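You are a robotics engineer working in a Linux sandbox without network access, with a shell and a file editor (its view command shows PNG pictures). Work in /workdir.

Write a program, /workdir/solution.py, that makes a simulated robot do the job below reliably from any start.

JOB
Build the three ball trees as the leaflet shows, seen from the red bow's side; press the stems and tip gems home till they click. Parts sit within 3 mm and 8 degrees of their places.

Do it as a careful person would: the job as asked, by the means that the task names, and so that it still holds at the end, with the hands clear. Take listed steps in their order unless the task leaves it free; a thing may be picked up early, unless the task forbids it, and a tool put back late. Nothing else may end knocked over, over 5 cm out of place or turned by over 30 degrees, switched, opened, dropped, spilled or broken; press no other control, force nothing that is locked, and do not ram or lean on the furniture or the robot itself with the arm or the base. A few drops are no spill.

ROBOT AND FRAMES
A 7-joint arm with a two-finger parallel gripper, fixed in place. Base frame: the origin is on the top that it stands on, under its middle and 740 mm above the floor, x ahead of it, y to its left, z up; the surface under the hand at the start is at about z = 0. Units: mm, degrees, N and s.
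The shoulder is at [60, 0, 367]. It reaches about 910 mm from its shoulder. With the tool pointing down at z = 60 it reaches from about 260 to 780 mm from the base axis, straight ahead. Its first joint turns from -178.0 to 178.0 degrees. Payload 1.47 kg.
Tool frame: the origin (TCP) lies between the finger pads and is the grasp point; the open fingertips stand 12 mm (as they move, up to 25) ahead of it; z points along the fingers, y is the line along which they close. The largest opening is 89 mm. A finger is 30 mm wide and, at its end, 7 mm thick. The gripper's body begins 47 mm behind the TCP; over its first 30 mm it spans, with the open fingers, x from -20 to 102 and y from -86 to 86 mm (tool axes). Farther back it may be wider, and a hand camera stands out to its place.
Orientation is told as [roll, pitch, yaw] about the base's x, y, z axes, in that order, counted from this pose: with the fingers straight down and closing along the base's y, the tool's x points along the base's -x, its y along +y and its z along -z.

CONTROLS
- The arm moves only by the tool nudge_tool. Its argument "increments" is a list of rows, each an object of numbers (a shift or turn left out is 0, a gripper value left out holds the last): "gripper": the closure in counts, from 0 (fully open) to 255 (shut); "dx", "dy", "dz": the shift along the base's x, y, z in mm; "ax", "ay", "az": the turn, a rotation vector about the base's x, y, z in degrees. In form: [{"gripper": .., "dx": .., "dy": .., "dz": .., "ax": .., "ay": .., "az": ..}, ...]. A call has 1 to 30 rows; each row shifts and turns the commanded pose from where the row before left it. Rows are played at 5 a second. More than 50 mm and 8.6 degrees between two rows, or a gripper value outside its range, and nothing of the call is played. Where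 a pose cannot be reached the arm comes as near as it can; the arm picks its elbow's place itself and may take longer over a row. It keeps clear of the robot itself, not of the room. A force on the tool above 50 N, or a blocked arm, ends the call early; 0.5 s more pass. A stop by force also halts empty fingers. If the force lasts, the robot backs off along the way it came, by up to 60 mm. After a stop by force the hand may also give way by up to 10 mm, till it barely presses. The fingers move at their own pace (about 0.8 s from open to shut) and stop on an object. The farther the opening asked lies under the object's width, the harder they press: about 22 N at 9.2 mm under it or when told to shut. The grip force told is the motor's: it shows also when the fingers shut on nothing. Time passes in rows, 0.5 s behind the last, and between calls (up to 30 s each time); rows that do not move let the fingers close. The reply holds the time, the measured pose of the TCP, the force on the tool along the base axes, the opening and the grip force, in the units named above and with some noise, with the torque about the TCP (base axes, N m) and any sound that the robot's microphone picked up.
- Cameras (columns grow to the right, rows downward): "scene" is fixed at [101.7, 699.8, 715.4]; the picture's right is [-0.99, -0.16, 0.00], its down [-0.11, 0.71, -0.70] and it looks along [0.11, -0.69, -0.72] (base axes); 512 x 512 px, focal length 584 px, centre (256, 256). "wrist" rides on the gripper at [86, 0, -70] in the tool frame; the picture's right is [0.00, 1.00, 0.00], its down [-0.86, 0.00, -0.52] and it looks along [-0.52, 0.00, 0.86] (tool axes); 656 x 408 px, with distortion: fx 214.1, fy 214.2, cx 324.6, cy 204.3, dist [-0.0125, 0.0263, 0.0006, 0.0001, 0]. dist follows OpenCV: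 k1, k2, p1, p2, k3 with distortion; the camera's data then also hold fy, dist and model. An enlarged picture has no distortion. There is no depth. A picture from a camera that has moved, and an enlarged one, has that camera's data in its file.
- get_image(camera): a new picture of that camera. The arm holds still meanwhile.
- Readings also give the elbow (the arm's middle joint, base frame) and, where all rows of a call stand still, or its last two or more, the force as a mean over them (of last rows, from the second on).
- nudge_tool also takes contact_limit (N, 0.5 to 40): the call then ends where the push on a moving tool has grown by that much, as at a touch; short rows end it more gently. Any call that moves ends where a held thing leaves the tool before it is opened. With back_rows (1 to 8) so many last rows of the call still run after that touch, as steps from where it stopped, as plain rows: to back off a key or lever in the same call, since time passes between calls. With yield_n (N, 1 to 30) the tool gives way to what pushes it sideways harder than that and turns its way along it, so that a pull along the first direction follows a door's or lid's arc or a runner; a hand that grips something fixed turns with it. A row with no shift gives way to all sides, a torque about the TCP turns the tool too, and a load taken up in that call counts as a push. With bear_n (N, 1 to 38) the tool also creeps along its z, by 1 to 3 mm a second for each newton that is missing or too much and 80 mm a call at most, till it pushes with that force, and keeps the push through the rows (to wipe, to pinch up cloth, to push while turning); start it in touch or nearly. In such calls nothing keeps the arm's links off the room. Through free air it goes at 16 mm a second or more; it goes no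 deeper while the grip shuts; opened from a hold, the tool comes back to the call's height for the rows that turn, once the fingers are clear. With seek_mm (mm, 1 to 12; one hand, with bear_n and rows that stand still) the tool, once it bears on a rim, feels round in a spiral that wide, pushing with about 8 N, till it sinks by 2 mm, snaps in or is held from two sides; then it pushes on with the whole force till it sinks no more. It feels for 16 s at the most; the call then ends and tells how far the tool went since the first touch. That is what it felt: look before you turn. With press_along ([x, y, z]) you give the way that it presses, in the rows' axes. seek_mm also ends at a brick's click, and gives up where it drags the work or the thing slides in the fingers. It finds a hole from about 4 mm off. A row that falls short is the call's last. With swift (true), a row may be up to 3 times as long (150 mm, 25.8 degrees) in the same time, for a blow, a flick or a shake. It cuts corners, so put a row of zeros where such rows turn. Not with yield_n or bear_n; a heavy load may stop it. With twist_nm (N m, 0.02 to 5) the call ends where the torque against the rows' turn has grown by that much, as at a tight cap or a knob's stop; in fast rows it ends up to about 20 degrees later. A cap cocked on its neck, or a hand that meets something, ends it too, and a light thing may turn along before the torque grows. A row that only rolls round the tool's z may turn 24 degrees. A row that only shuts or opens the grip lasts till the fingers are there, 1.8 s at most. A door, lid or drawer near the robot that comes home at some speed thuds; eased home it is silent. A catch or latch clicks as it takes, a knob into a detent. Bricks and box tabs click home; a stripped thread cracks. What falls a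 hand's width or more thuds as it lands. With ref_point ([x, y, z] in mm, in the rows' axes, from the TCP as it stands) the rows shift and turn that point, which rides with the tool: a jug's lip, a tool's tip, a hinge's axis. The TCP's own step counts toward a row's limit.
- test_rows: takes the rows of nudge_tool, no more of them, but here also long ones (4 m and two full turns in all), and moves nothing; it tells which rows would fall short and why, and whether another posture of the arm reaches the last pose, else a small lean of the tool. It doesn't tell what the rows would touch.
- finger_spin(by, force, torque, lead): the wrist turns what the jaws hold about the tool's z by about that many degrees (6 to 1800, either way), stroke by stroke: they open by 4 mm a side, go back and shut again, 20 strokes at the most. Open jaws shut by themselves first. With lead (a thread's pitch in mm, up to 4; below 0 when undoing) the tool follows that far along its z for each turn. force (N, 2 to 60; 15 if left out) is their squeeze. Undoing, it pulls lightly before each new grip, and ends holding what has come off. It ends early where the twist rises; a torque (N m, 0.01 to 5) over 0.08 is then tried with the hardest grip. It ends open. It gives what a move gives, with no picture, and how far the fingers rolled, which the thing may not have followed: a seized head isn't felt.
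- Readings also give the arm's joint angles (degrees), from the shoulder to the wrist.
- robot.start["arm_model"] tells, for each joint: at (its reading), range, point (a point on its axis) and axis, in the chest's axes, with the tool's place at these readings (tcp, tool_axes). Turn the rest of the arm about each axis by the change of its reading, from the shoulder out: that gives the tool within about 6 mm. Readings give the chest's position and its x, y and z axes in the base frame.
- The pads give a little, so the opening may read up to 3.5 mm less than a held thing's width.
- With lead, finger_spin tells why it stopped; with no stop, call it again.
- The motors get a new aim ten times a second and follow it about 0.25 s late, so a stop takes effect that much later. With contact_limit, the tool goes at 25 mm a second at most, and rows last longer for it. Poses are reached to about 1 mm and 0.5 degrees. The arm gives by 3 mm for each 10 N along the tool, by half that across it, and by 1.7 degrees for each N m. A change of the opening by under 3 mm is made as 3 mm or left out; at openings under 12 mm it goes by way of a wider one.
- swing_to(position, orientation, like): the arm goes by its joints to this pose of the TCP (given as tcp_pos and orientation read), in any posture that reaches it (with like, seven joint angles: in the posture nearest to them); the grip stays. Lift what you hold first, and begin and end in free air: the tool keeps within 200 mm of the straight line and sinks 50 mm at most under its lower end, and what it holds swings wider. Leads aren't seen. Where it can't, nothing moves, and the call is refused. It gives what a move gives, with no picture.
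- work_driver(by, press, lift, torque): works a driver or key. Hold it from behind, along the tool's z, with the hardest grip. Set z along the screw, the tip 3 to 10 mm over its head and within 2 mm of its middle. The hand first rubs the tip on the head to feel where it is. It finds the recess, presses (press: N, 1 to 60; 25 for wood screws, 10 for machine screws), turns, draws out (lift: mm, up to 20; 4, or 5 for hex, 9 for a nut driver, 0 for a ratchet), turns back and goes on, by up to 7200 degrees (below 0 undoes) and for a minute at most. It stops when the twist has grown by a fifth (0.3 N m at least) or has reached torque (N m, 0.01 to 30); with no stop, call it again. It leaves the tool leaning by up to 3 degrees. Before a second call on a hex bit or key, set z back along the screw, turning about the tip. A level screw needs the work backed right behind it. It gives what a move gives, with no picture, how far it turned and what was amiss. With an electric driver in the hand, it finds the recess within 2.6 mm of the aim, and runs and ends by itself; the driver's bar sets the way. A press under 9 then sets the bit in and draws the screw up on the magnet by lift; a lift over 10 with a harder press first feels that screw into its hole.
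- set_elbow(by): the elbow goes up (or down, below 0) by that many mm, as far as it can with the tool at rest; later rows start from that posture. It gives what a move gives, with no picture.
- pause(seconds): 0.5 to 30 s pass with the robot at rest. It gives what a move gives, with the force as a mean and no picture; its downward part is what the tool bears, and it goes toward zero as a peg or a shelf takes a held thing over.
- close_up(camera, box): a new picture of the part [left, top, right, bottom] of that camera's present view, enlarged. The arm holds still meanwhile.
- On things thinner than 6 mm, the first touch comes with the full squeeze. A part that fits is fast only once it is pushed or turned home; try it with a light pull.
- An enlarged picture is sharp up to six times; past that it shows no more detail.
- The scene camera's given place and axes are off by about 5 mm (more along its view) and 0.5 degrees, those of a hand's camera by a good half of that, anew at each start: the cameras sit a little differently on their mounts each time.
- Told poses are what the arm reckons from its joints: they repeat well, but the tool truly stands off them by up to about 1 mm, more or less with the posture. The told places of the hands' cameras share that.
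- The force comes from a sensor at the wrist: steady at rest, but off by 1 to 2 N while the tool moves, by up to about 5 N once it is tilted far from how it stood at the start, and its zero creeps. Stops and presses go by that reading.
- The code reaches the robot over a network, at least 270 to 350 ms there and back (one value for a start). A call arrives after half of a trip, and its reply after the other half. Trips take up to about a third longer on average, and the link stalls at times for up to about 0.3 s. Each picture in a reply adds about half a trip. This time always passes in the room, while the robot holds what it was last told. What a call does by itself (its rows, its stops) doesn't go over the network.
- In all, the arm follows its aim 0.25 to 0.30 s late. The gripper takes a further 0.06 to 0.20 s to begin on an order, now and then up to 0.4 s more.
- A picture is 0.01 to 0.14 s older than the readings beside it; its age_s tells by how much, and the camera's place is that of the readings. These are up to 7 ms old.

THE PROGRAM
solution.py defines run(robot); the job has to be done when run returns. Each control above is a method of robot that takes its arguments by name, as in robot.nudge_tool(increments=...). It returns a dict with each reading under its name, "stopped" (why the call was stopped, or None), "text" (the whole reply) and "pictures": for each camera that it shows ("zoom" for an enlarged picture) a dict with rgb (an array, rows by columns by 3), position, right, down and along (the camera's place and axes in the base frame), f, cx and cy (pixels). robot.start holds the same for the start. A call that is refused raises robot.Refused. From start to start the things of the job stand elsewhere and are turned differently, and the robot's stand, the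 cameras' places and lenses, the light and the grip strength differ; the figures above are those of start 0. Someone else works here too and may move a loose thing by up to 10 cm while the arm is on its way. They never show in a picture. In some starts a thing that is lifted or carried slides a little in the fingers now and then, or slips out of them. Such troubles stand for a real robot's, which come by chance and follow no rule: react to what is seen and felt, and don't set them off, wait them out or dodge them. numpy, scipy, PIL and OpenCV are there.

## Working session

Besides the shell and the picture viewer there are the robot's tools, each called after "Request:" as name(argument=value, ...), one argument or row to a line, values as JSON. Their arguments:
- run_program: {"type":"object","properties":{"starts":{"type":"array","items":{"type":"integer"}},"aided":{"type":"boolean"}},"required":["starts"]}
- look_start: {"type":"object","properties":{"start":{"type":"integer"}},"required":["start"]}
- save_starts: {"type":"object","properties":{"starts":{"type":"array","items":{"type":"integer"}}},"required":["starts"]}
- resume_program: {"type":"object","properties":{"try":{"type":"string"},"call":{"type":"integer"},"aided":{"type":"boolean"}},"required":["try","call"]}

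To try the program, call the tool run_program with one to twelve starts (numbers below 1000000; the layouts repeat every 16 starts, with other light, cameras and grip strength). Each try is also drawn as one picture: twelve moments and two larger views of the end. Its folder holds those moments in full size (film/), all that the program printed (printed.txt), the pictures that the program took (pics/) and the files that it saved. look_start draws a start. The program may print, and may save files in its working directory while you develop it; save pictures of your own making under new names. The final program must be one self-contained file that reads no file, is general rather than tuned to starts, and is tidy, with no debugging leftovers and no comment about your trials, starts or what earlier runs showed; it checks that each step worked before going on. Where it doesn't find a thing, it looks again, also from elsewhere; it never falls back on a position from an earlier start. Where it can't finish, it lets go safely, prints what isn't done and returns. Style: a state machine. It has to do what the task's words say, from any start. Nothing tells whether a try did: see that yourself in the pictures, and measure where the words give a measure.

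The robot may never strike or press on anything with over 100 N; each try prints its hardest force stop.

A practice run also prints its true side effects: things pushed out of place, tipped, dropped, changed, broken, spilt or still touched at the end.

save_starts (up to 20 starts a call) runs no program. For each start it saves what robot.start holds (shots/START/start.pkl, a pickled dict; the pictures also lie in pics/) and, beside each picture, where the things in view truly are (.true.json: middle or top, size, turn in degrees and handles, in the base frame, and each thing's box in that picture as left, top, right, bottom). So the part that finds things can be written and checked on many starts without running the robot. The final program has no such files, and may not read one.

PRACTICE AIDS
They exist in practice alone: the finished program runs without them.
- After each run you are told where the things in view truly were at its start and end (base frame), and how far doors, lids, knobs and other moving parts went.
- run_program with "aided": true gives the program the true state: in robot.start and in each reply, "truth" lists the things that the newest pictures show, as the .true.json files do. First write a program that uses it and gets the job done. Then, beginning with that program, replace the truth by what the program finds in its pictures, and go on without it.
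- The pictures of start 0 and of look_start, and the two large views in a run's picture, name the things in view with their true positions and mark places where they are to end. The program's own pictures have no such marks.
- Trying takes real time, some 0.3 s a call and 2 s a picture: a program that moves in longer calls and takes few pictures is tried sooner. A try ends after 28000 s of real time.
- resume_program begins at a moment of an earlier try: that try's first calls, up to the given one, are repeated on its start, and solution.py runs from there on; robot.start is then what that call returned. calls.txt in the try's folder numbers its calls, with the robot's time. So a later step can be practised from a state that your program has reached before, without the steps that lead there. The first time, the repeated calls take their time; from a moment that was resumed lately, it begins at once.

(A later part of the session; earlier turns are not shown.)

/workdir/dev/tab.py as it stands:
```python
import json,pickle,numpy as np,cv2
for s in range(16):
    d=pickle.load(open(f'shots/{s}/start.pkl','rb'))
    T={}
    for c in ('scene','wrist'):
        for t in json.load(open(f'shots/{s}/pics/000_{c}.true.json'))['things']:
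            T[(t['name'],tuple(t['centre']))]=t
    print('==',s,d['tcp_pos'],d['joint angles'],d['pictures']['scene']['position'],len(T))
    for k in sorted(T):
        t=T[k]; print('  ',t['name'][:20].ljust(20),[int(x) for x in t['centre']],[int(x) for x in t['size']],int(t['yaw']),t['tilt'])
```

View /workdir/dev/scene1.png

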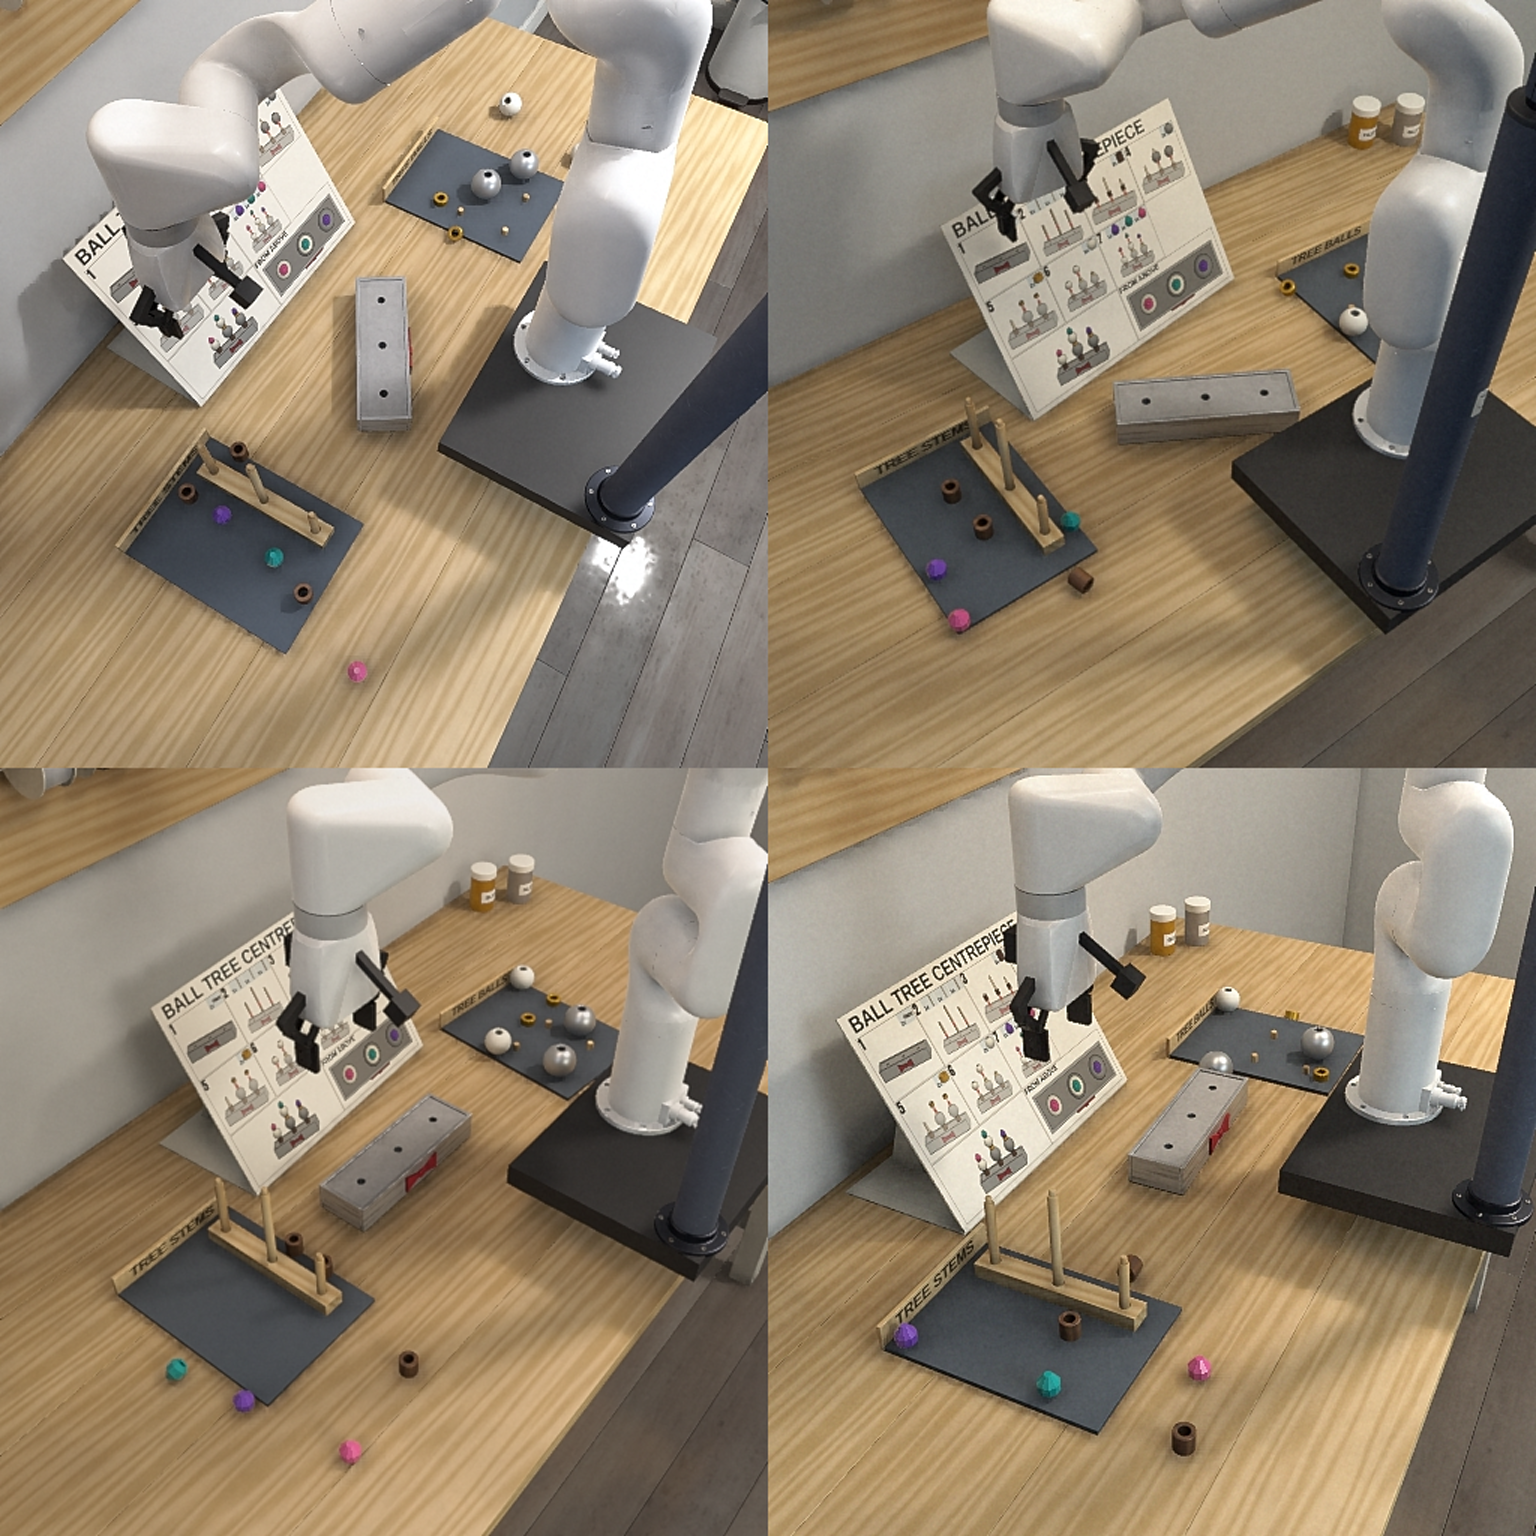

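View /workdir/dev/scene2.png

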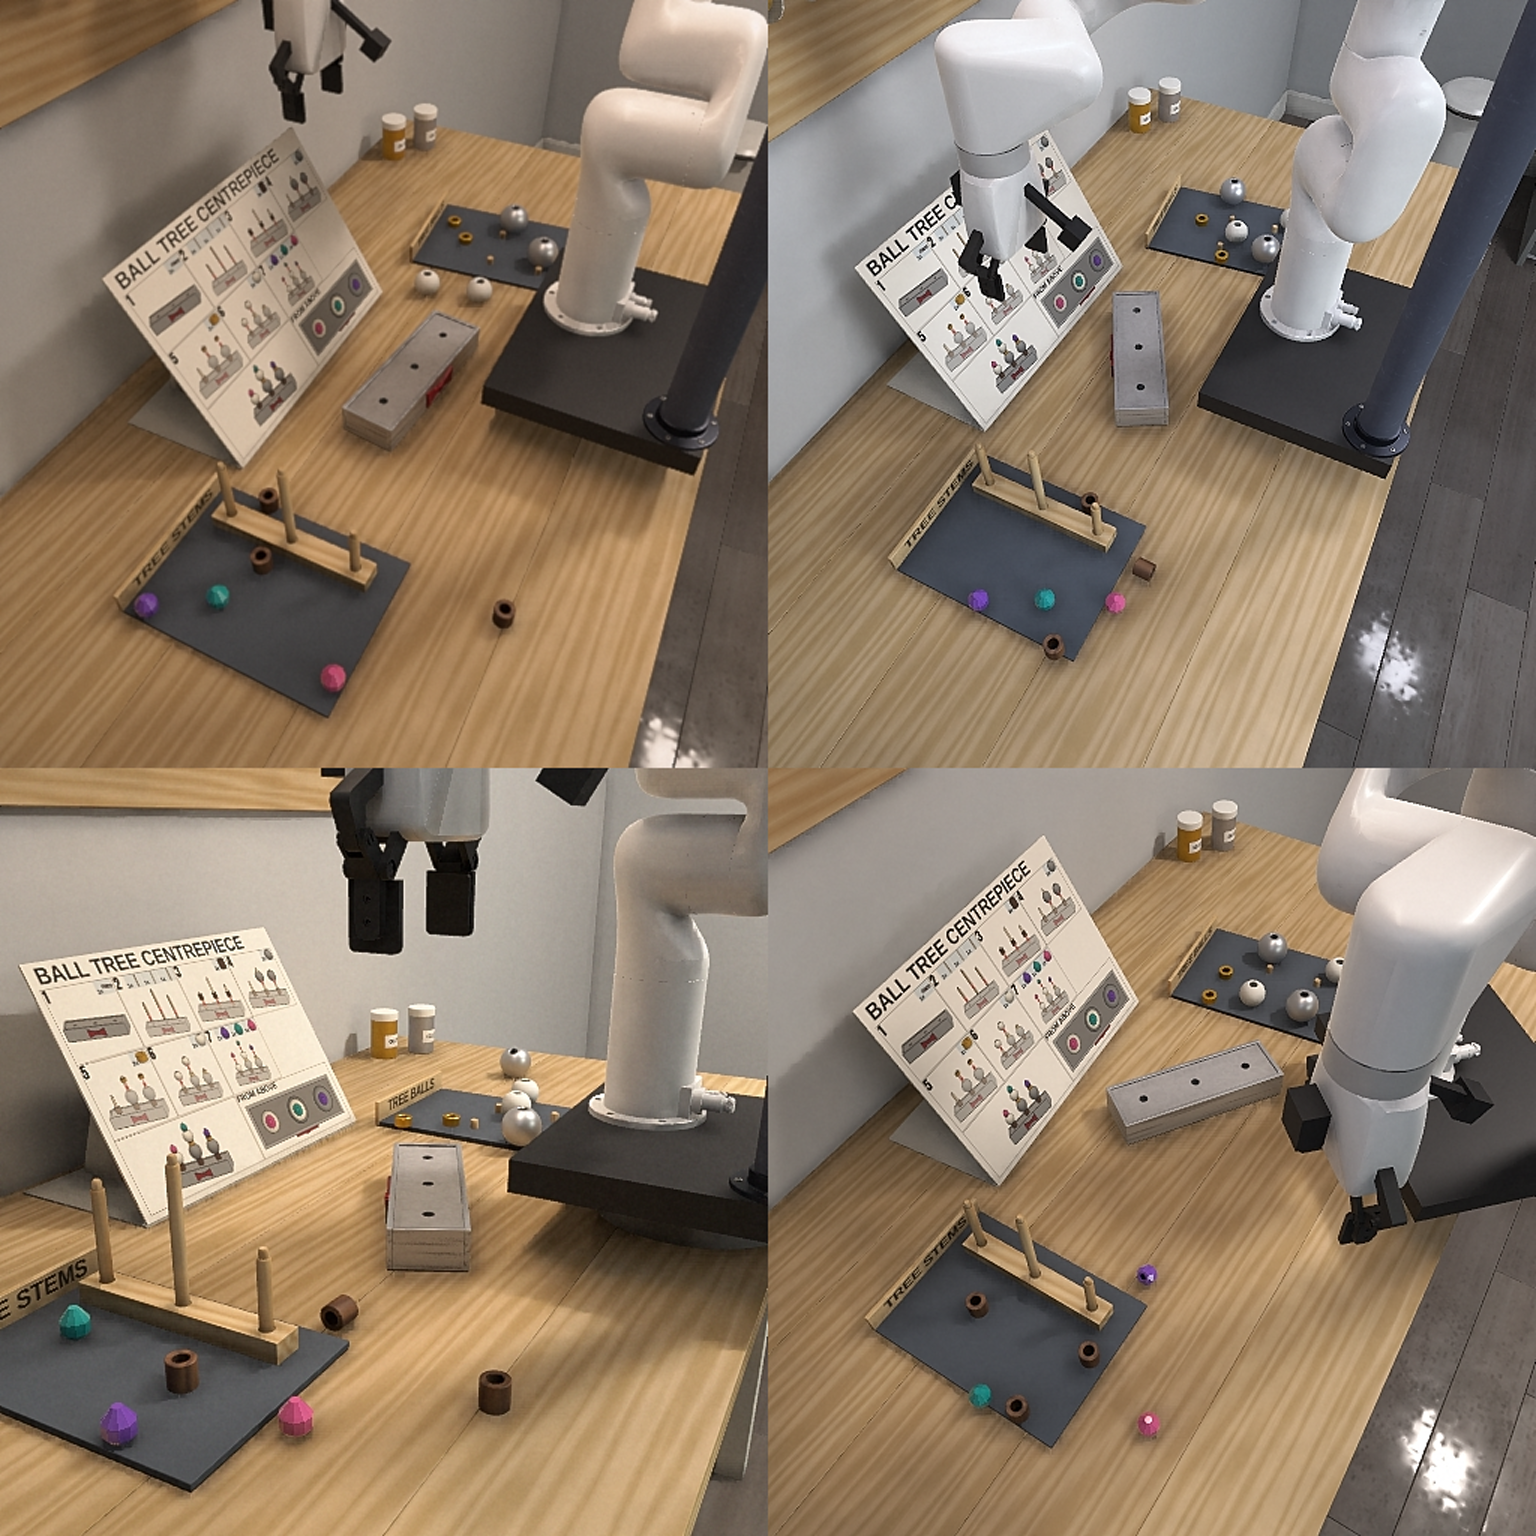

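View /workdir/dev/scene3.png

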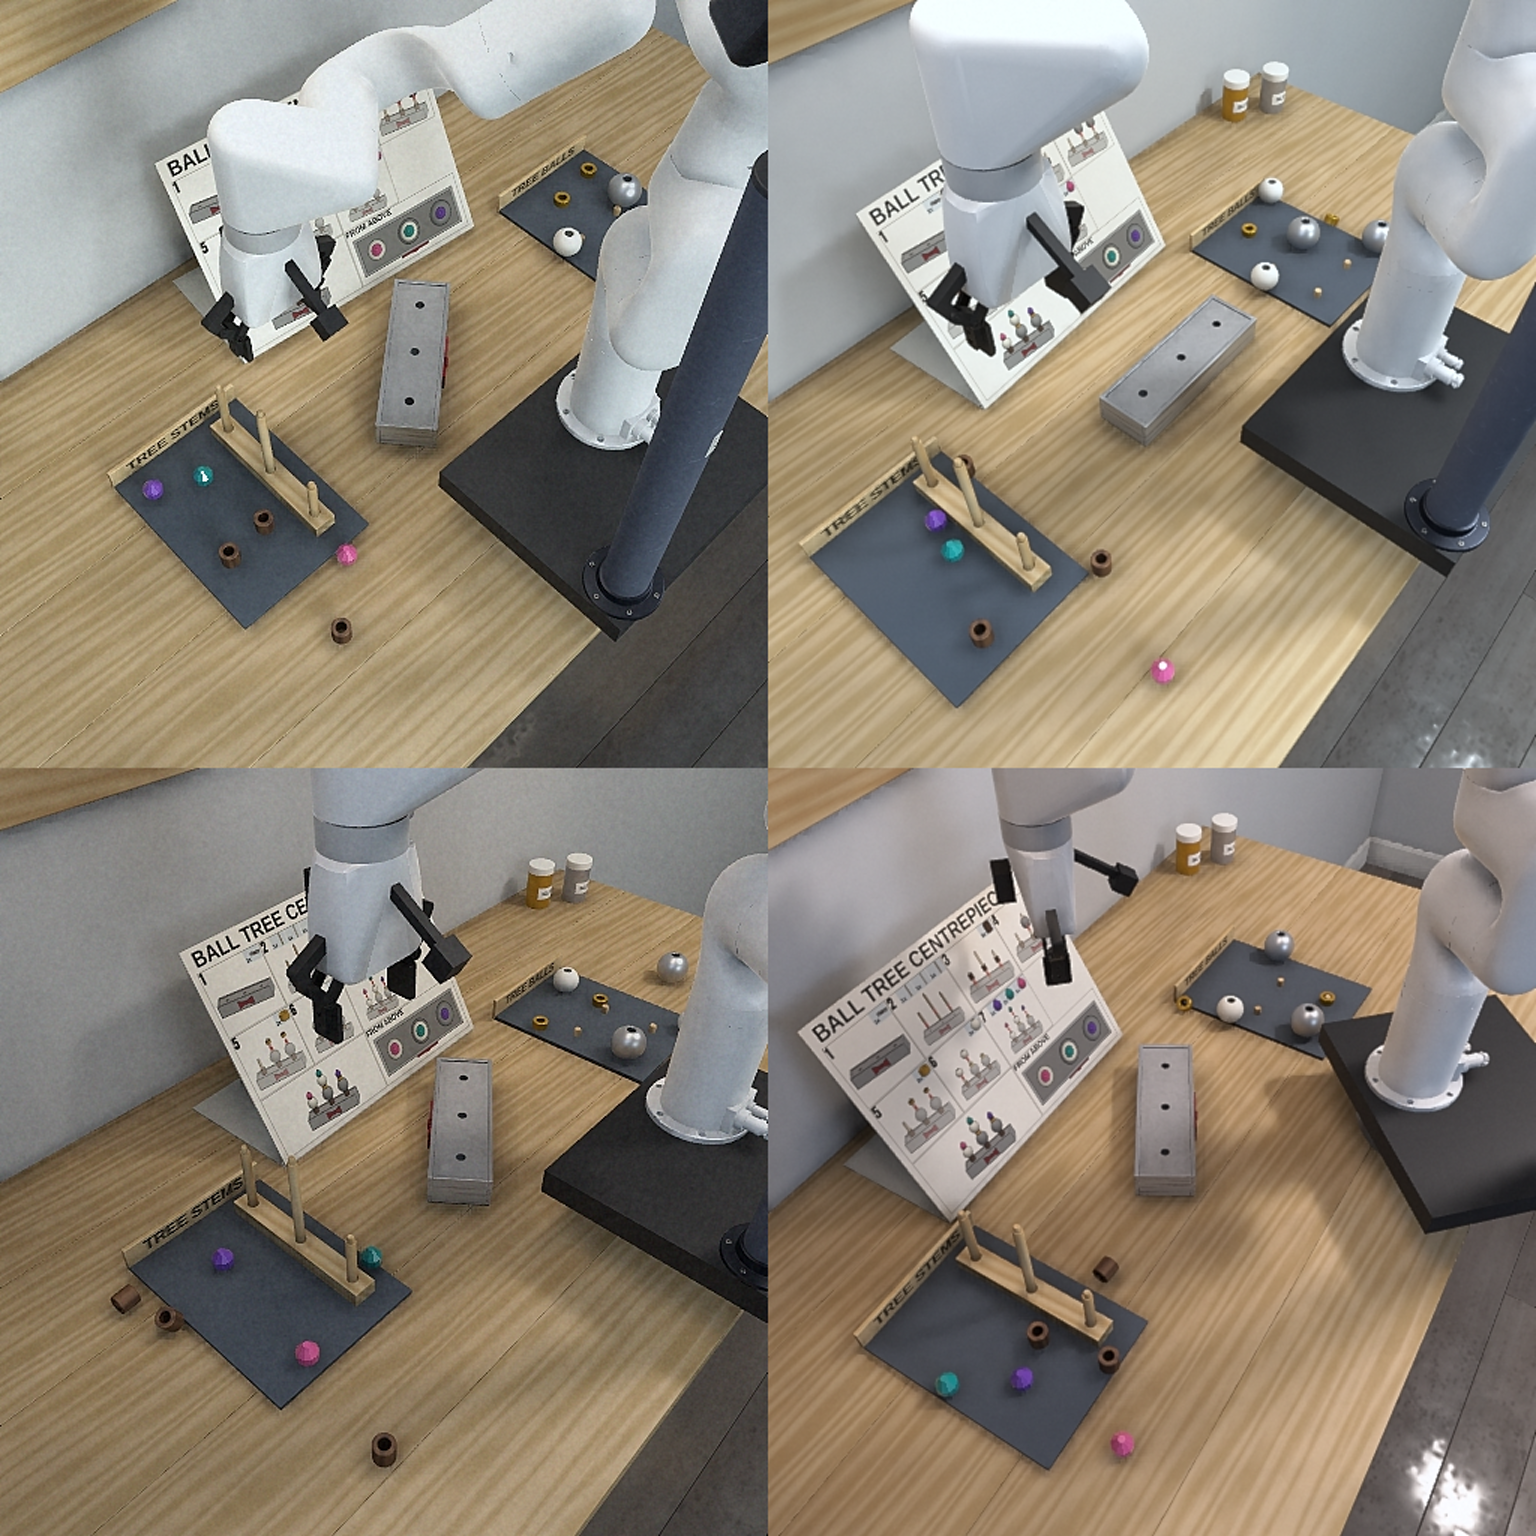

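```bash
cd /workdir; cat > solution.py <<'E'
import numpy as np, pickle, time
def run(robot):
    print(dir(robot))
    r=robot.close_up(camera='wrist',box=[190,130,610,400])
    print(r['text']); print(r.keys()); print({k:(v if k!='rgb' else v.shape) for k,v in r['pictures']['zoom'].items()})
    for box in ([230,135,370,195],[365,145,490,200],[365,195,520,260],[220,190,370,260],[210,250,370,335],[360,250,560,335]):
        r=robot.close_up(camera='wrist',box=box)
        print({k:(v if k!='rgb' else v.shape) for k,v in r['pictures']['zoom'].items()})
    r=robot.nudge_tool(increments=[{'dx':-30,'dz':0}])
    print(r['text']); print(r.keys()); print(r['pictures'].keys())
    print(r.get('truth'))
    r=robot.test_rows(increments=[{'dx':-300,'dz':-200}])
    print(r)
    r=robot.test_rows(increments=[{'dx':0,'dz':-100,'az':90}])
    print(r)
    r=robot.get_image(camera='wrist')
    print(r['text']); print(r.keys())
E
```

```text
(no output)
```

Request:
run_program(
  starts=[0],
  aided=true,
)

```text
start 0: the program ran to its end; ended at 6 s after 11 calls; force stops 0; side effects: none; picture: runs/003_start0/film.png
truly, at the start (base frame, mm): tree plinth middle [309.0, -115.0, 23.0], turned -133.0 degrees; trunk sleeve middle [154.0, 224.0, 12.0], turned 91.0 degrees; drilled white ball middle [254.0, -408.0, 27.0], turned 106.0 degrees; trunk sleeve middle [179.0, 157.0, 12.0], turned 4.0 degrees; drilled silver ball middle [207.0, -343.0, 32.0], turned 24.0 degrees; spacer bead middle [330.0, -401.0, 15.0], turned -127.0 degrees; drilled white ball middle [250.0, -590.0, 19.0], turned -87.0 degrees; trunk sleeve middle [324.0, 196.0, 20.0], turned -70.0 degrees; drilled silver ball middle [415.0, -416.0, 32.0], turned 139.0 degrees; spacer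 bead middle [330.0, -498.0, 15.0], turned 119.0 degrees; short stem middle [233.0, 235.0, 53.0], turned -90.0 degrees; tip gem middle [163.0, 367.0, 13.0], turned 130.0 degrees; tall stem middle [318.0, 235.0, 84.0], turned -90.0 degrees; tip gem middle [301.0, 375.0, 21.0], turned -124.0 degrees; medium stem middle [403.0, 235.0, 65.0], turned -90.0 degrees; tip gem middle [414.0, 161.0, 12.0], turned -1.0 degrees
truly, at the end (base frame, mm): tree plinth middle [309.0, -115.0, 23.0], turned -133.0 degrees; trunk sleeve middle [154.0, 224.0, 12.0], turned 91.0 degrees; drilled white ball middle [254.0, -408.0, 27.0], turned 106.0 degrees; trunk sleeve middle [179.0, 157.0, 12.0], turned 4.0 degrees; drilled silver ball middle [207.0, -343.0, 32.0], turned 24.0 degrees; spacer bead middle [330.0, -401.0, 15.0], turned -127.0 degrees; drilled white ball middle [250.0, -590.0, 19.0], turned -87.0 degrees; trunk sleeve middle [324.0, 196.0, 20.0], turned -70.0 degrees; drilled silver ball middle [415.0, -416.0, 32.0], turned 139.0 degrees; spacer bead middle [330.0, -498.0, 15.0], turned 119.0 degrees; short stem middle [233.0, 235.0, 53.0], turned -90.0 degrees; tip gem middle [163.0, 367.0, 13.0], turned 130.0 degrees; tall stem middle [318.0, 235.0, 84.0], turned -90.0 degrees; tip gem middle [301.0, 375.0, 21.0], turned -124.0 degrees; medium stem middle [403.0, 235.0, 65.0], turned -90.0 degrees; tip gem middle [414.0, 161.0, 12.0], turned -1.0 degrees
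size': [25.0, 25.0, 26.0], 'yaw': -1.0, 'tilt': 90, 'foot_top_z': [-2.0, 27.0]}], 'pictures': {}}
{'stopped': None, 'text': 'every row is in reach', 'every row is in reach': '', 'truth': [{'name': 'tree plinth', 'centre': [309.0, -115.0, 23.0], 'size': [250.0, 86.0, 45.0], 'yaw': -133.0, 'tilt': 0, 'foot_top_z': [0.0, 45.0]}, {'name': 'trunk sleeve', 'centre': [154.0, 224.0, 12.0], 'size': [24.0, 24.0, 24.0], 'yaw': 91.0, 'tilt': 90, 'foot_top_z': [-5.0, 28.0]}, {'name': 'drilled white ball', 'centre': [254.0, -408.0, 27.0], 'size': [42.0, 42.0, 37.0], 'yaw': 106.0, 'tilt': 0, 'foot_top_z': [8.0, 45.0]}, {'name': 'trunk sleeve', 'centre': [179.0, 157.0, 12.0], 'size': [24.0, 24.0, 24.0], 'yaw': 4.0, 'tilt': 90, 'foot_top_z': [-5.0, 29.0]}, {'name': 'drilled silver ball', 'centre': [207.0, -343.0, 32.0], 'size': [52.0, 52.0, 48.0], 'yaw': 24.0, 'tilt': 0, 'foot_top_z': [8.0, 56.0]}, {'name': 'spacer bead', 'centre': [330.0, -401.0, 15.0], 'size': [24.0, 24.0, 13.0], 'yaw': -127.0, 'tilt': 0, 'foot_top_z': [8.0, 21.0]}, {'name': 'drilled white ball', 'centre': [250.0, -590.0, 19.0], 'size': [42.0, 42.0, 37.0], 'yaw': -87.0, 'tilt': 180, 'foot_top_z': [0.0, 37.0]}, {'name': 'trunk sleeve', 'centre': [324.0, 196.0, 20.0], 'size': [24.0, 24.0, 24.0], 'yaw': -70.0, 'tilt': 0, 'foot_top_z': [8.0, 32.0]}, {'name': 'drilled silver ball', 'centre': [415.0, -416.0, 32.0], 'size': [52.0, 52.0, 48.0], 'yaw': 139.0, 'tilt': 0, 'foot_top_z': [8.0, 56.0]}, {'name': 'spacer bead', 'centre': [330.0, -498.0, 15.0], 'size': [24.0, 24.0, 13.0], 'yaw': 119.0, 'tilt': 0, 'foot_top_z': [8.0, 21.0]}, {'name': 'short stem', 'centre': [233.0, 235.0, 53.0], 'size': [12.0, 12.0, 90.0], 'yaw': -90.0, 'tilt': 0, 'foot_top_z': [8.0, 98.0]}, {'name': 'tip gem', 'centre': [163.0, 367.0, 13.0], 'size': [25.0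, 25.0, 26.0], 'yaw': 130.0, 'tilt': 0, 'foot_top_z': [0.0, 26.0]}, {'name': 'tall stem', 'centre': [318.0, 235.0, 84.0], 'size': [12.0, 12.0, 152.0], 'yaw': -90.0, 'tilt': 0, 'foot_top_z': [8.0, 160.0]}, {'name': 'tip gem', 'centre': [301.0, 375.0, 21.0], 'size': [25.0, 25.0, 26.0], 'yaw': -124.0, 'tilt': 0, 'foot_top_z': [8.0, 34.0]}, {'name': 'medium stem', 'centre': [403.0, 235.0, 65.0], 'size': [12.0, 12.0, 114.0], 'yaw': -90.0, 'tilt': 0, 'foot_top_z': [8.0, 122.0]}, {'name': 'tip gem', 'centre': [414.0, 161.0, 12.0], 'size': [25.0, 25.0, 26.0], 'yaw': -1.0, 'tilt': 90, 'foot_top_z': [-2.0, 27.0]}], 'pictures': {}}
taken
dict_keys(['stopped', 'text', 'taken', 'truth', 'pictures'])
```

```bash
cd /workdir; ls runs/003_start0 runs/003_start0/pics; cut -c1-420 runs/003_start0/printed.txt; cat runs/003_start0/calls.txt | cut -c1-200
```

```text
runs/003_start0:
calls.txt
film
film.png
pics
printed.txt
solution.py

runs/003_start0/pics:
000_scene.json
000_scene.png
000_wrist.json
000_wrist.png
001_zoom.json
001_zoom.png
002_zoom.json
002_zoom.png
003_zoom.json
003_zoom.png
004_zoom.json
004_zoom.png
005_zoom.json
005_zoom.png
006_zoom.json
006_zoom.png
007_zoom.json
007_zoom.png
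012_wrist.json
012_wrist.png
['Refused', '__class__', '__delattr__', '__dict__', '__dir__', '__doc__', '__eq__', '__firstlineno__', '__format__', '__ge__', '__getattr__', '__getattribute__', '__getstate__', '__gt__', '__hash__', '__init__', '__init_subclass__', '__le__', '__lt__', '__module__', '__ne__', '__new__', '__reduce__', '__reduce_ex__', '__repr__', '__setattr__', '__sizeof__', '__static_attributes__', '__str__', '__subclasshook__', '__w
1.54 times; it has an f, cx and cy of its own
dict_keys(['stopped', 'text', '1.54 times; it has an f, cx and cy of its own', 'truth', 'pictures'])
{'position': array([ 365.2, -107. ,  369.3]), 'right': array([-0.0019,  1.    , -0.0017]), 'down': array([0.8561, 0.0024, 0.5168]), 'along': array([ 5.168e-01, -4.000e-04, -8.561e-01]), 'f': 329.4, 'cx': 223.1, 'cy': 114.5, 'age_s': 0.032, 'rgb': (412, 656, 3)}
{'position': array([ 365.2, -107.1,  369.3]), 'right': array([-0.0019,  1.    , -0.0016]), 'down': array([0.8561, 0.0024, 0.5168]), 'along': array([ 5.168e-01, -4.000e-04, -8.561e-01]), 'f': 1001.0, 'cx': 443.2, 'cy': 389.7, 'age_s': 0.016, 'rgb': (412, 656, 3)}
{'position': array([ 365.2, -107. ,  369.3]), 'right': array([-0.0019,  1.    , -0.0017]), 'down': array([0.8561, 0.0025, 0.5168]), 'along': array([ 5.168e-01, -5.000e-04, -8.561e-01]), 'f': 1126.9, 'cx': -213.0, 'cy': 373.3, 'age_s': 0.023, 'rgb': (412, 656, 3)}
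{'position': array([ 365.2, -107. ,  369.3]), 'right': array([-0.0019,  1.    , -0.0017]), 'down': array([0.8561, 0.0025, 0.5168]), 'along': array([ 5.168e-01, -4.000e-04, -8.561e-01]), 'f': 915.1, 'cx': -173.0, 'cy': 106.6, 'age_s': 0.034, 'rgb': (412, 656, 3)}
{'position': array([ 365.2, -107.1,  369.3]), 'right': array([-0.0019,  1.    , -0.0017]), 'down': array([0.8561, 0.0025, 0.5168]), 'along': array([ 5.168e-01, -5.000e-04, -8.561e-01]), 'f': 935.2, 'cx': 457.7, 'cy': 115.4, 'age_s': 0.041, 'rgb': (412, 656, 3)}
{'position': array([ 365.2, -107. ,  369.3]), 'right': array([-0.002 ,  1.    , -0.0017]), 'down': array([0.8561, 0.0025, 0.5168]), 'along': array([ 5.168e-01, -4.000e-04, -8.561e-01]), 'f': 876.9, 'cx': 470.0, 'cy': -155.3, 'age_s': 0.039, 'rgb': (412, 656, 3)}
{'position': array([ 365.2, -107. ,  369.3]), 'right': array([-0.0019,  1.    , -0.0017]), 'down': array([0.8561, 0.0025, 0.5168]), 'along': array([ 5.168e-01, -4.000e-04, -8.561e-01]), 'f': 721.8, 'cx': -119.5, 'cy': -89.4, 'age_s': 0.036, 'rgb': (412, 656, 3)}
clock: 4.7
tcp_pos: [420.5, -106.5, 298.2]
orientation: [-0.1, -0.2, 0.1]
force: [0.1, 0.1, 0.2]
wrist_torque: [-0.02, 0.03, 0.0]
opening: 88.7
gripper_force: 0.0
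joint angles: [-99.1, -55.3, 66.3, 134.4, 49.9, 80.5, 122.2]
elbow: [144.1, 219.1, 551.1]
joints allow a turn about the tool's z of: [60.0, -330.0]
chest position: [-0.0, -0.0, 367.0]
chest axes: [[1.0, 0.0, 0.0], [0.0, 1.0, 0.0], [0.0, 0.0, 1.0]]
dict_keys(['stopped', 'text', 'clock', 'tcp_pos', 'orientation', 'force', 'wrist_torque', 'opening', 'gripper_force', 'joint angles', 'elbow', "joints allow a turn about the tool's z of", 'chest position', 'chest axes', 'truth', 'pictures'])
dict_keys([])
[{'name': 'tree plinth', 'centre': [309.0, -115.0, 23.0], 'size': [250.0, 86.0, 45.0], 'yaw': -133.0, 'tilt': 0, 'foot_top_z': [0.0, 45.0]}, {'name': 'trunk sleeve', 'centre': [154.0, 224.0, 12.0], 'size': [24.0, 24.0, 24.0], 'yaw': 91.0, 'tilt': 90, 'foot_top_z': [-5.0, 28.0]}, {'name': 'drilled white ball', 'centre': [254.0, -408.0, 27.0], 'size': [42.0, 42.0, 37.0], 'yaw': 106.0, 'tilt': 0, 'foot_top_z': [8.0, 45.
{'stopped': None, 'text': 'would fall short: row 1 (row 1: joint 4, 7 at its end (1 is at the shoulder); short by 109.0 mm and 0.0 degrees; no clear posture reaches the last pose from here)', 'would fall short': 'row 1 (row 1: joint 4, 7 at its end (1 is at the shoulder); short by 109.0 mm and 0.0 degrees; no clear posture reaches the last pose from here)', 'truth': [{'name': 'tree plinth', 'centre': [309.0, -115.0, 
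{'stopped': None, 'text': 'every row is in reach', 'every row is in reach': '', 'truth': [{'name': 'tree plinth', 'centre': [309.0, -115.0, 23.0], 'size': [250.0, 86.0, 45.0], 'yaw': -133.0, 'tilt': 0, 'foot_top_z': [0.0, 45.0]}, {'name': 'trunk sleeve', 'centre': [154.0, 224.0, 12.0], 'size': [24.0, 24.0, 24.0], 'yaw': 91.0, 'tilt': 90, 'foot_top_z': [-5.0, 28.0]}, {'name': 'drilled white ball', 'centre': [254.0, -4
taken
dict_keys(['stopped', 'text', 'taken', 'truth', 'pictures'])
1 0.2 s close_up
2 0.8 s close_up
3 1.3 s close_up
4 1.8 s close_up
5 2.4 s close_up
6 2.9 s close_up
7 3.4 s close_up
8 4.7 s nudge_tool
9 5.0 s test_rows
10 5.4 s test_rows
11 5.8 s get_image
```

```bash
cd /workdir; python3 - <<'E'
import cv2,numpy as np
p='runs/003_start0/pics/'
I=[cv2.imread(p+f'00{i}_zoom.png')[::-1,::-1] for i in range(2,8)]
m=np.vstack([np.hstack([I[5],I[4]]),np.hstack([I[2],I[3]]),np.hstack([I[1],I[0]])])
cv2.imwrite('dev/a.png',m)
E
```

```text
(no output)
```

View /workdir/dev/a.png

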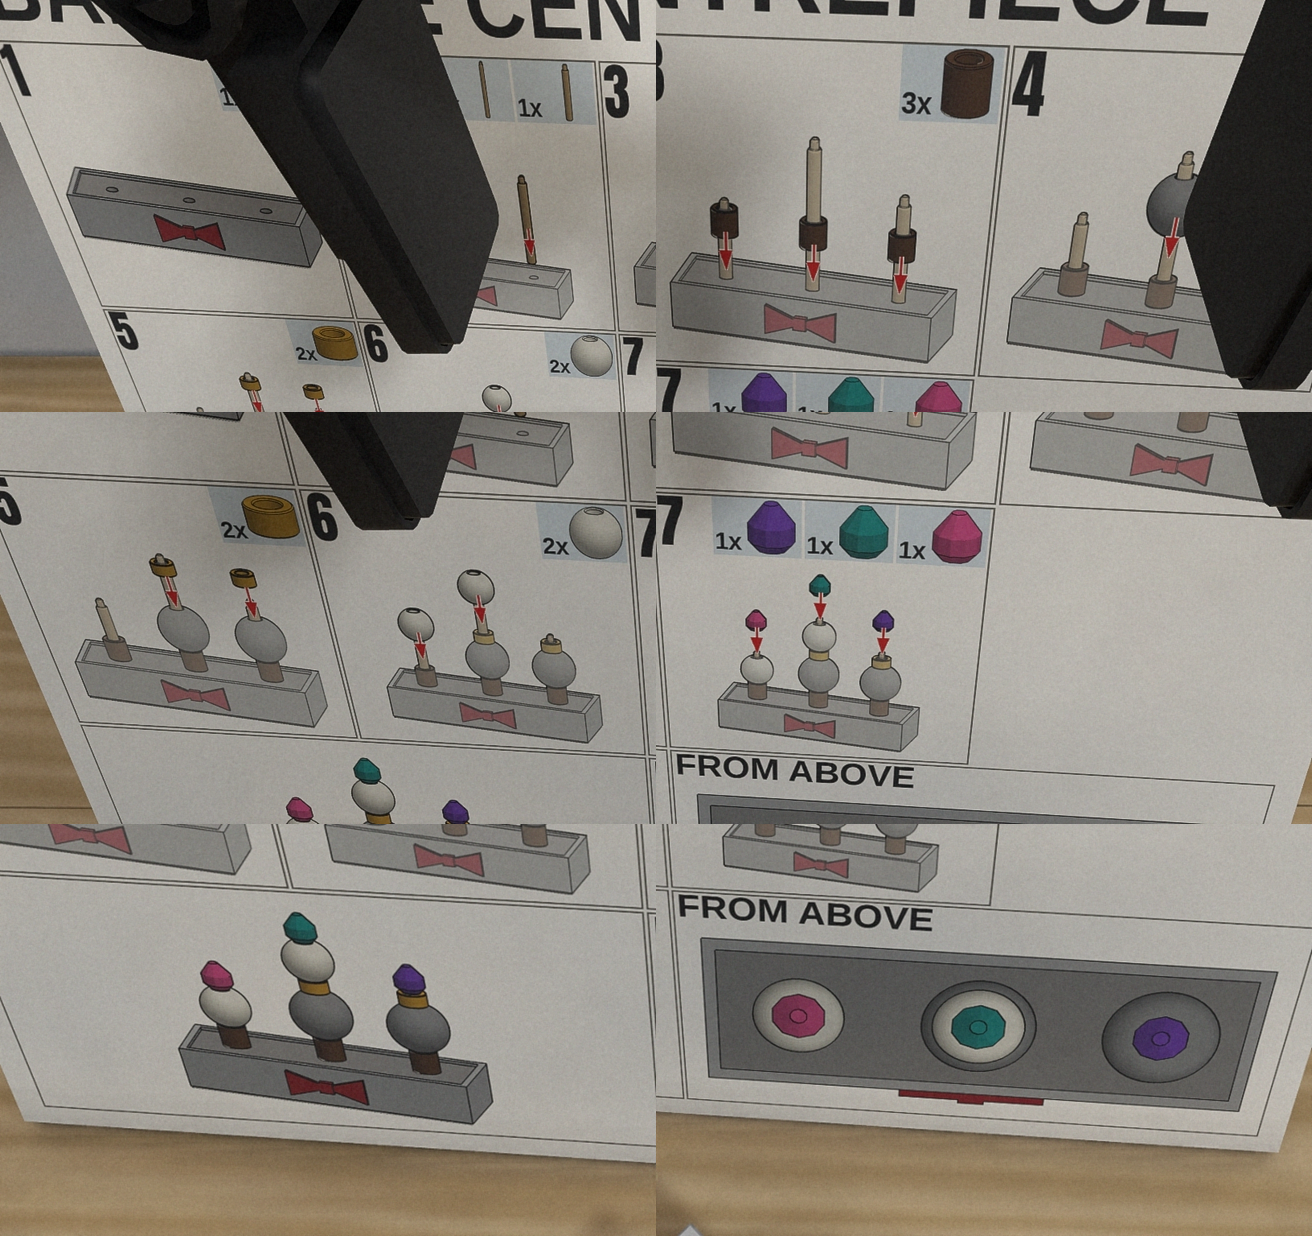

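View /workdir/runs/003_start0/film.png

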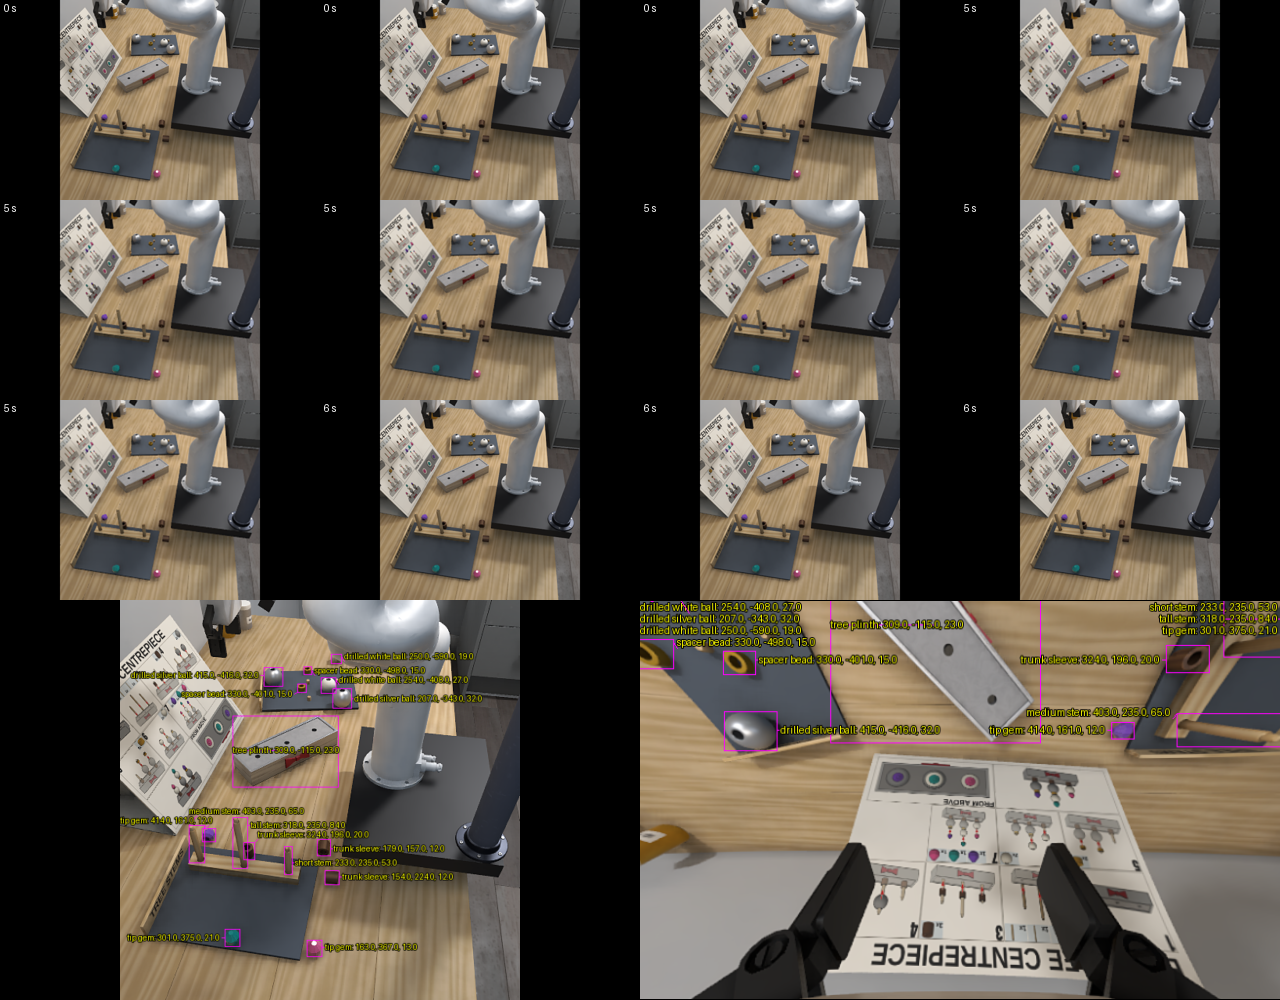

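```bash
cd /workdir
cat > dev/base0.py <<'E'
import numpy as np, pickle, time, cv2
from scipy.spatial.transform import Rotation as Rot
R0=np.diag([-1.,1.,-1.])
def rv(v): return Rot.from_rotvec(v,degrees=True).as_matrix()
def o2R(o): return Rot.from_euler('xyz',o,degrees=True).as_matrix()@R0
def R2o(R): return Rot.from_matrix(R@R0).as_euler('xyz',degrees=True)
def toolR(yaw,tilt=0): return rv([0,0,yaw])@R0@rv([0,tilt,0])
class A:
    def __init__(s,robot):
        s.r=robot; s.upd(robot.start); s.log=[]
    def upd(s,r):
        s.last=r; s.p=np.array(r['tcp_pos']); s.R=o2R(r['orientation']); s.q=np.array(r['joint angles'])
        return r
    def move(s,p,R=None,step=45,**kw):
        R=s.R if R is None else R
        d=np.array(p)-s.p; w=Rot.from_matrix(R@s.R.T).as_rotvec(degrees=True)
        n=int(max(1,np.ceil(np.linalg.norm(d)/step),np.ceil(np.linalg.norm(w)/8)))
        row=dict(zip(('dx','dy','dz','ax','ay','az'),map(float,np.r_[d,w]/n)))
        return s.upd(s.r.nudge_tool(increments=[row]*n,**kw))
    def swing(s,p,R,**kw):
        return s.upd(s.r.swing_to(position=list(map(float,p)),orientation=list(map(float,R2o(R))),**kw))
    def grip(s,c):
        return s.upd(s.r.nudge_tool(increments=[{'gripper':c}]))
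    def zoom(s,cam,P,half,tag=''):
        if cam=='scene': c=s.r.start['pictures']['scene']; pos,ax=c['position'],np.array([c['right'],c['down'],c['along']]); W,H=512,512
        else:
            c=s.r.start['pictures']['wrist']; Rs=o2R(s.r.start['orientation'])
            pos=s.p+s.R@Rs.T@(c['position']-np.array(s.r.start['tcp_pos'])); ax=np.array([c['right'],c['down'],c['along']])@Rs@s.R.T; W,H=656,408
        v=ax@(np.array(P)-pos); u=c['f']*v[:2]/v[2]+[c['cx'],c['cy']]; h=c['f']*half/v[2]
        box=[max(0,u[0]-h*W/H),max(0,u[1]-h),min(W,u[0]+h*W/H),min(H,u[1]+h)]
        r=s.r.close_up(camera=cam,box=[int(round(b)) for b in box]); z=r['pictures']['zoom']
        s.log.append(dict(z,tag=tag,p=s.p.copy(),R=s.R.copy(),opening=s.last['opening']))
        return z
    def short(s):
        r=s.last; return {k:v for k,v in r.items() if k not in('text','truth','pictures','chest position','chest axes','elbow','arm_model')}
E
cat dev/base0.py > solution.py; cat >> solution.py <<'E'
def run(robot):
    a=A(robot)
    c=robot.start['pictures']['scene']['position']
    P=np.array([150,560,330.])
    az=np.degrees(np.arctan2(*(c-P)[1::-1]))
    t=time.time()
    a.swing(P,toolR(az+90)); print(a.short(),time.time()-t)
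    a.zoom('scene',P+[0,0,110],170,'side')
    a.zoom('scene',P+[0,0,30],70,'side')
    a.swing(P,toolR(az+180)); print(a.short(),time.time()-t)
    a.zoom('scene',P+[0,0,110],170,'front')
    for g in (0,100,170,200,255):
        a.grip(g); print(g,a.short(),time.time()-t)
        a.zoom('scene',P+[0,0,40],95,'front')
    for g in (240,230,220,210,190,180,160,140,120,80,60,40,20,0):
        a.grip(g); print(g,a.last['opening'],a.last['clock'],time.time()-t)
    pickle.dump(a.log,open('log.pkl','wb'))
E
```

```text
(no output)
```

Request:
run_program(
  starts=[10],
)

```text
start 10: the program ran to its end; ended at 38 s after 29 calls; force stops 0; side effects: none; picture: runs/004_start10/film.png
truly, at the start (base frame, mm): tree plinth middle [247.0, 175.0, 23.0], turned 116.0 degrees; trunk sleeve middle [49.0, 457.0, 12.0], turned -69.0 degrees; drilled white ball middle [284.0, -193.0, 27.0], turned 87.0 degrees; trunk sleeve middle [260.0, 556.0, 20.0], turned -21.0 degrees; drilled silver ball middle [238.0, -91.0, 32.0], turned 82.0 degrees; spacer bead middle [351.0, -120.0, 15.0], turned -170.0 degrees; drilled white ball middle [297.0, -261.0, 27.0], turned 13.0 degrees; trunk sleeve middle [211.0, 411.0, 12.0], turned -4.0 degrees; drilled silver ball middle [379.0, -435.0, 26.0], turned 103.0 degrees; spacer bead middle [409.0, -86.0, 15.0], turned 42.0 degrees; short stem middle [233.0, 485.0, 53.0], turned -90.0 degrees; tip gem middle [161.0, 552.0, 13.0], turned -10.0 degrees; tall stem middle [318.0, 485.0, 84.0], turned -90.0 degrees; tip gem middle [384.0, 542.0, 21.0], turned -23.0 degrees; medium stem middle [403.0, 485.0, 65.0], turned -90.0 degrees; tip gem middle [256.0, 626.0, 21.0], turned -65.0 degrees
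truly, at the end (base frame, mm): tree plinth middle [247.0, 175.0, 23.0], turned 116.0 degrees; trunk sleeve middle [49.0, 457.0, 12.0], turned -69.0 degrees; drilled white ball middle [284.0, -193.0, 27.0], turned 87.0 degrees; trunk sleeve middle [260.0, 556.0, 20.0], turned -21.0 degrees; drilled silver ball middle [238.0, -91.0, 32.0], turned 82.0 degrees; spacer bead middle [351.0, -120.0, 15.0], turned -170.0 degrees; drilled white ball middle [297.0, -261.0, 27.0], turned 13.0 degrees; trunk sleeve middle [211.0, 411.0, 12.0], turned -4.0 degrees; drilled silver ball middle [379.0, -435.0, 26.0], turned 102.0 degrees; spacer bead middle [409.0, -86.0, 15.0], turned 42.0 degrees; short stem middle [233.0, 485.0, 53.0], turned -90.0 degrees; tip gem middle [161.0, 552.0, 13.0], turned -10.0 degrees; tall stem middle [318.0, 485.0, 84.0], turned -90.0 degrees; tip gem middle [384.0, 542.0, 21.0], turned -23.0 degrees; medium stem middle [403.0, 485.0, 65.0], turned -90.0 degrees; tip gem middle [256.0, 626.0, 21.0], turned -65.0 degrees
 0.0, 0.0], 'opening': 88.8, 'gripper_force': 0.0, 'joint angles': [62.9, 19.7, 21.5, 92.5, -7.7, 69.2, -38.9]} 2.6517484188079834
0 {'stopped': None, 'clock': 9.0, 'tcp_pos': [149.9, 559.4, 330.5], 'orientation': [0.2, -0.1, -55.3], 'force': [0.0, 0.3, 0.3], 'mean force': [-0.04, 0.21, 0.18], 'wrist_torque': [-0.04, -0.01, 0.01], 'opening': 88.8, 'gripper_force': 0.1, 'joint angles': [63.0, 19.7, 21.4, 92.5, -7.7, 69.2, -38.8], "joints allow a turn about the tool's z of": [220.0, -160.0]} 3.4975688457489014
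100 {'stopped': None, 'clock': 11.0, 'tcp_pos': [149.9, 559.3, 330.4], 'orientation': [0.2, -0.1, -55.3], 'force': [0.0, 0.1, 0.2], 'mean force': [-0.04, 0.23, 0.21], 'wrist_torque': [-0.02, -0.01, 0.01], 'opening': 54.0, 'gripper_force': 0.0, 'joint angles': [63.0, 19.7, 21.4, 92.5, -7.7, 69.2, -38.8], "joints allow a turn about the tool's z of": [220.0, -160.0]} 4.324038028717041
170 {'stopped': None, 'clock': 13.1, 'tcp_pos': [149.8, 559.3, 330.3], 'orientation': [0.1, -0.1, -55.3], 'force': [-0.1, 0.1, 0.4], 'mean force': [-0.04, 0.24, 0.26], 'wrist_torque': [-0.01, -0.02, 0.01], 'opening': 30.0, 'gripper_force': 0.1, 'joint angles': [63.0, 19.7, 21.4, 92.5, -7.7, 69.2, -38.8], "joints allow a turn about the tool's z of": [220.0, -160.0]} 5.185314178466797
200 {'stopped': None, 'clock': 15.5, 'tcp_pos': [149.8, 559.3, 330.3], 'orientation': [0.1, -0.1, -55.3], 'force': [-0.3, 0.3, 0.3], 'mean force': [-0.04, 0.27, 0.28], 'wrist_torque': [-0.04, -0.05, 0.01], 'opening': 18.8, 'gripper_force': 0.1, 'joint angles': [63.0, 19.7, 21.4, 92.5, -7.7, 69.2, -38.8], "joints allow a turn about the tool's z of": [220.0, -160.0]} 6.173088550567627
255 {'stopped': None, 'clock': 17.7, 'tcp_pos': [149.8, 559.3, 330.3], 'orientation': [0.1, -0.1, -55.3], 'force': [0.0, 0.2, 0.2], 'mean force': [-0.07, 0.27, 0.27], 'wrist_torque': [-0.02, -0.01, 0.01], 'opening': 0.0, 'gripper_force': 19.3, 'joint angles': [63.0, 19.7, 21.4, 92.5, -7.7, 69.2, -38.8], "joints allow a turn about the tool's z of": [220.0, -160.0]} 7.091250896453857
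240 6.0 19.7 7.995380163192749
230 8.0 21.3 8.4496328830719
220 12.0 22.7 8.849437713623047
210 16.0 24.3 9.319303035736084
190 22.8 25.6 9.80978536605835
180 26.0 27.2 10.291977643966675
160 33.2 28.6 10.714833736419678
140 40.0 29.9 11.132997989654541
120 47.2 31.2 11.6463782787323
80 61.2 32.7 12.099741458892822
60 68.0 34.0 12.516234159469604
40 75.2 35.3 12.926532983779907
20 82.0 36.6 13.427301168441772
0 88.8 38.0 13.876392364501953
```

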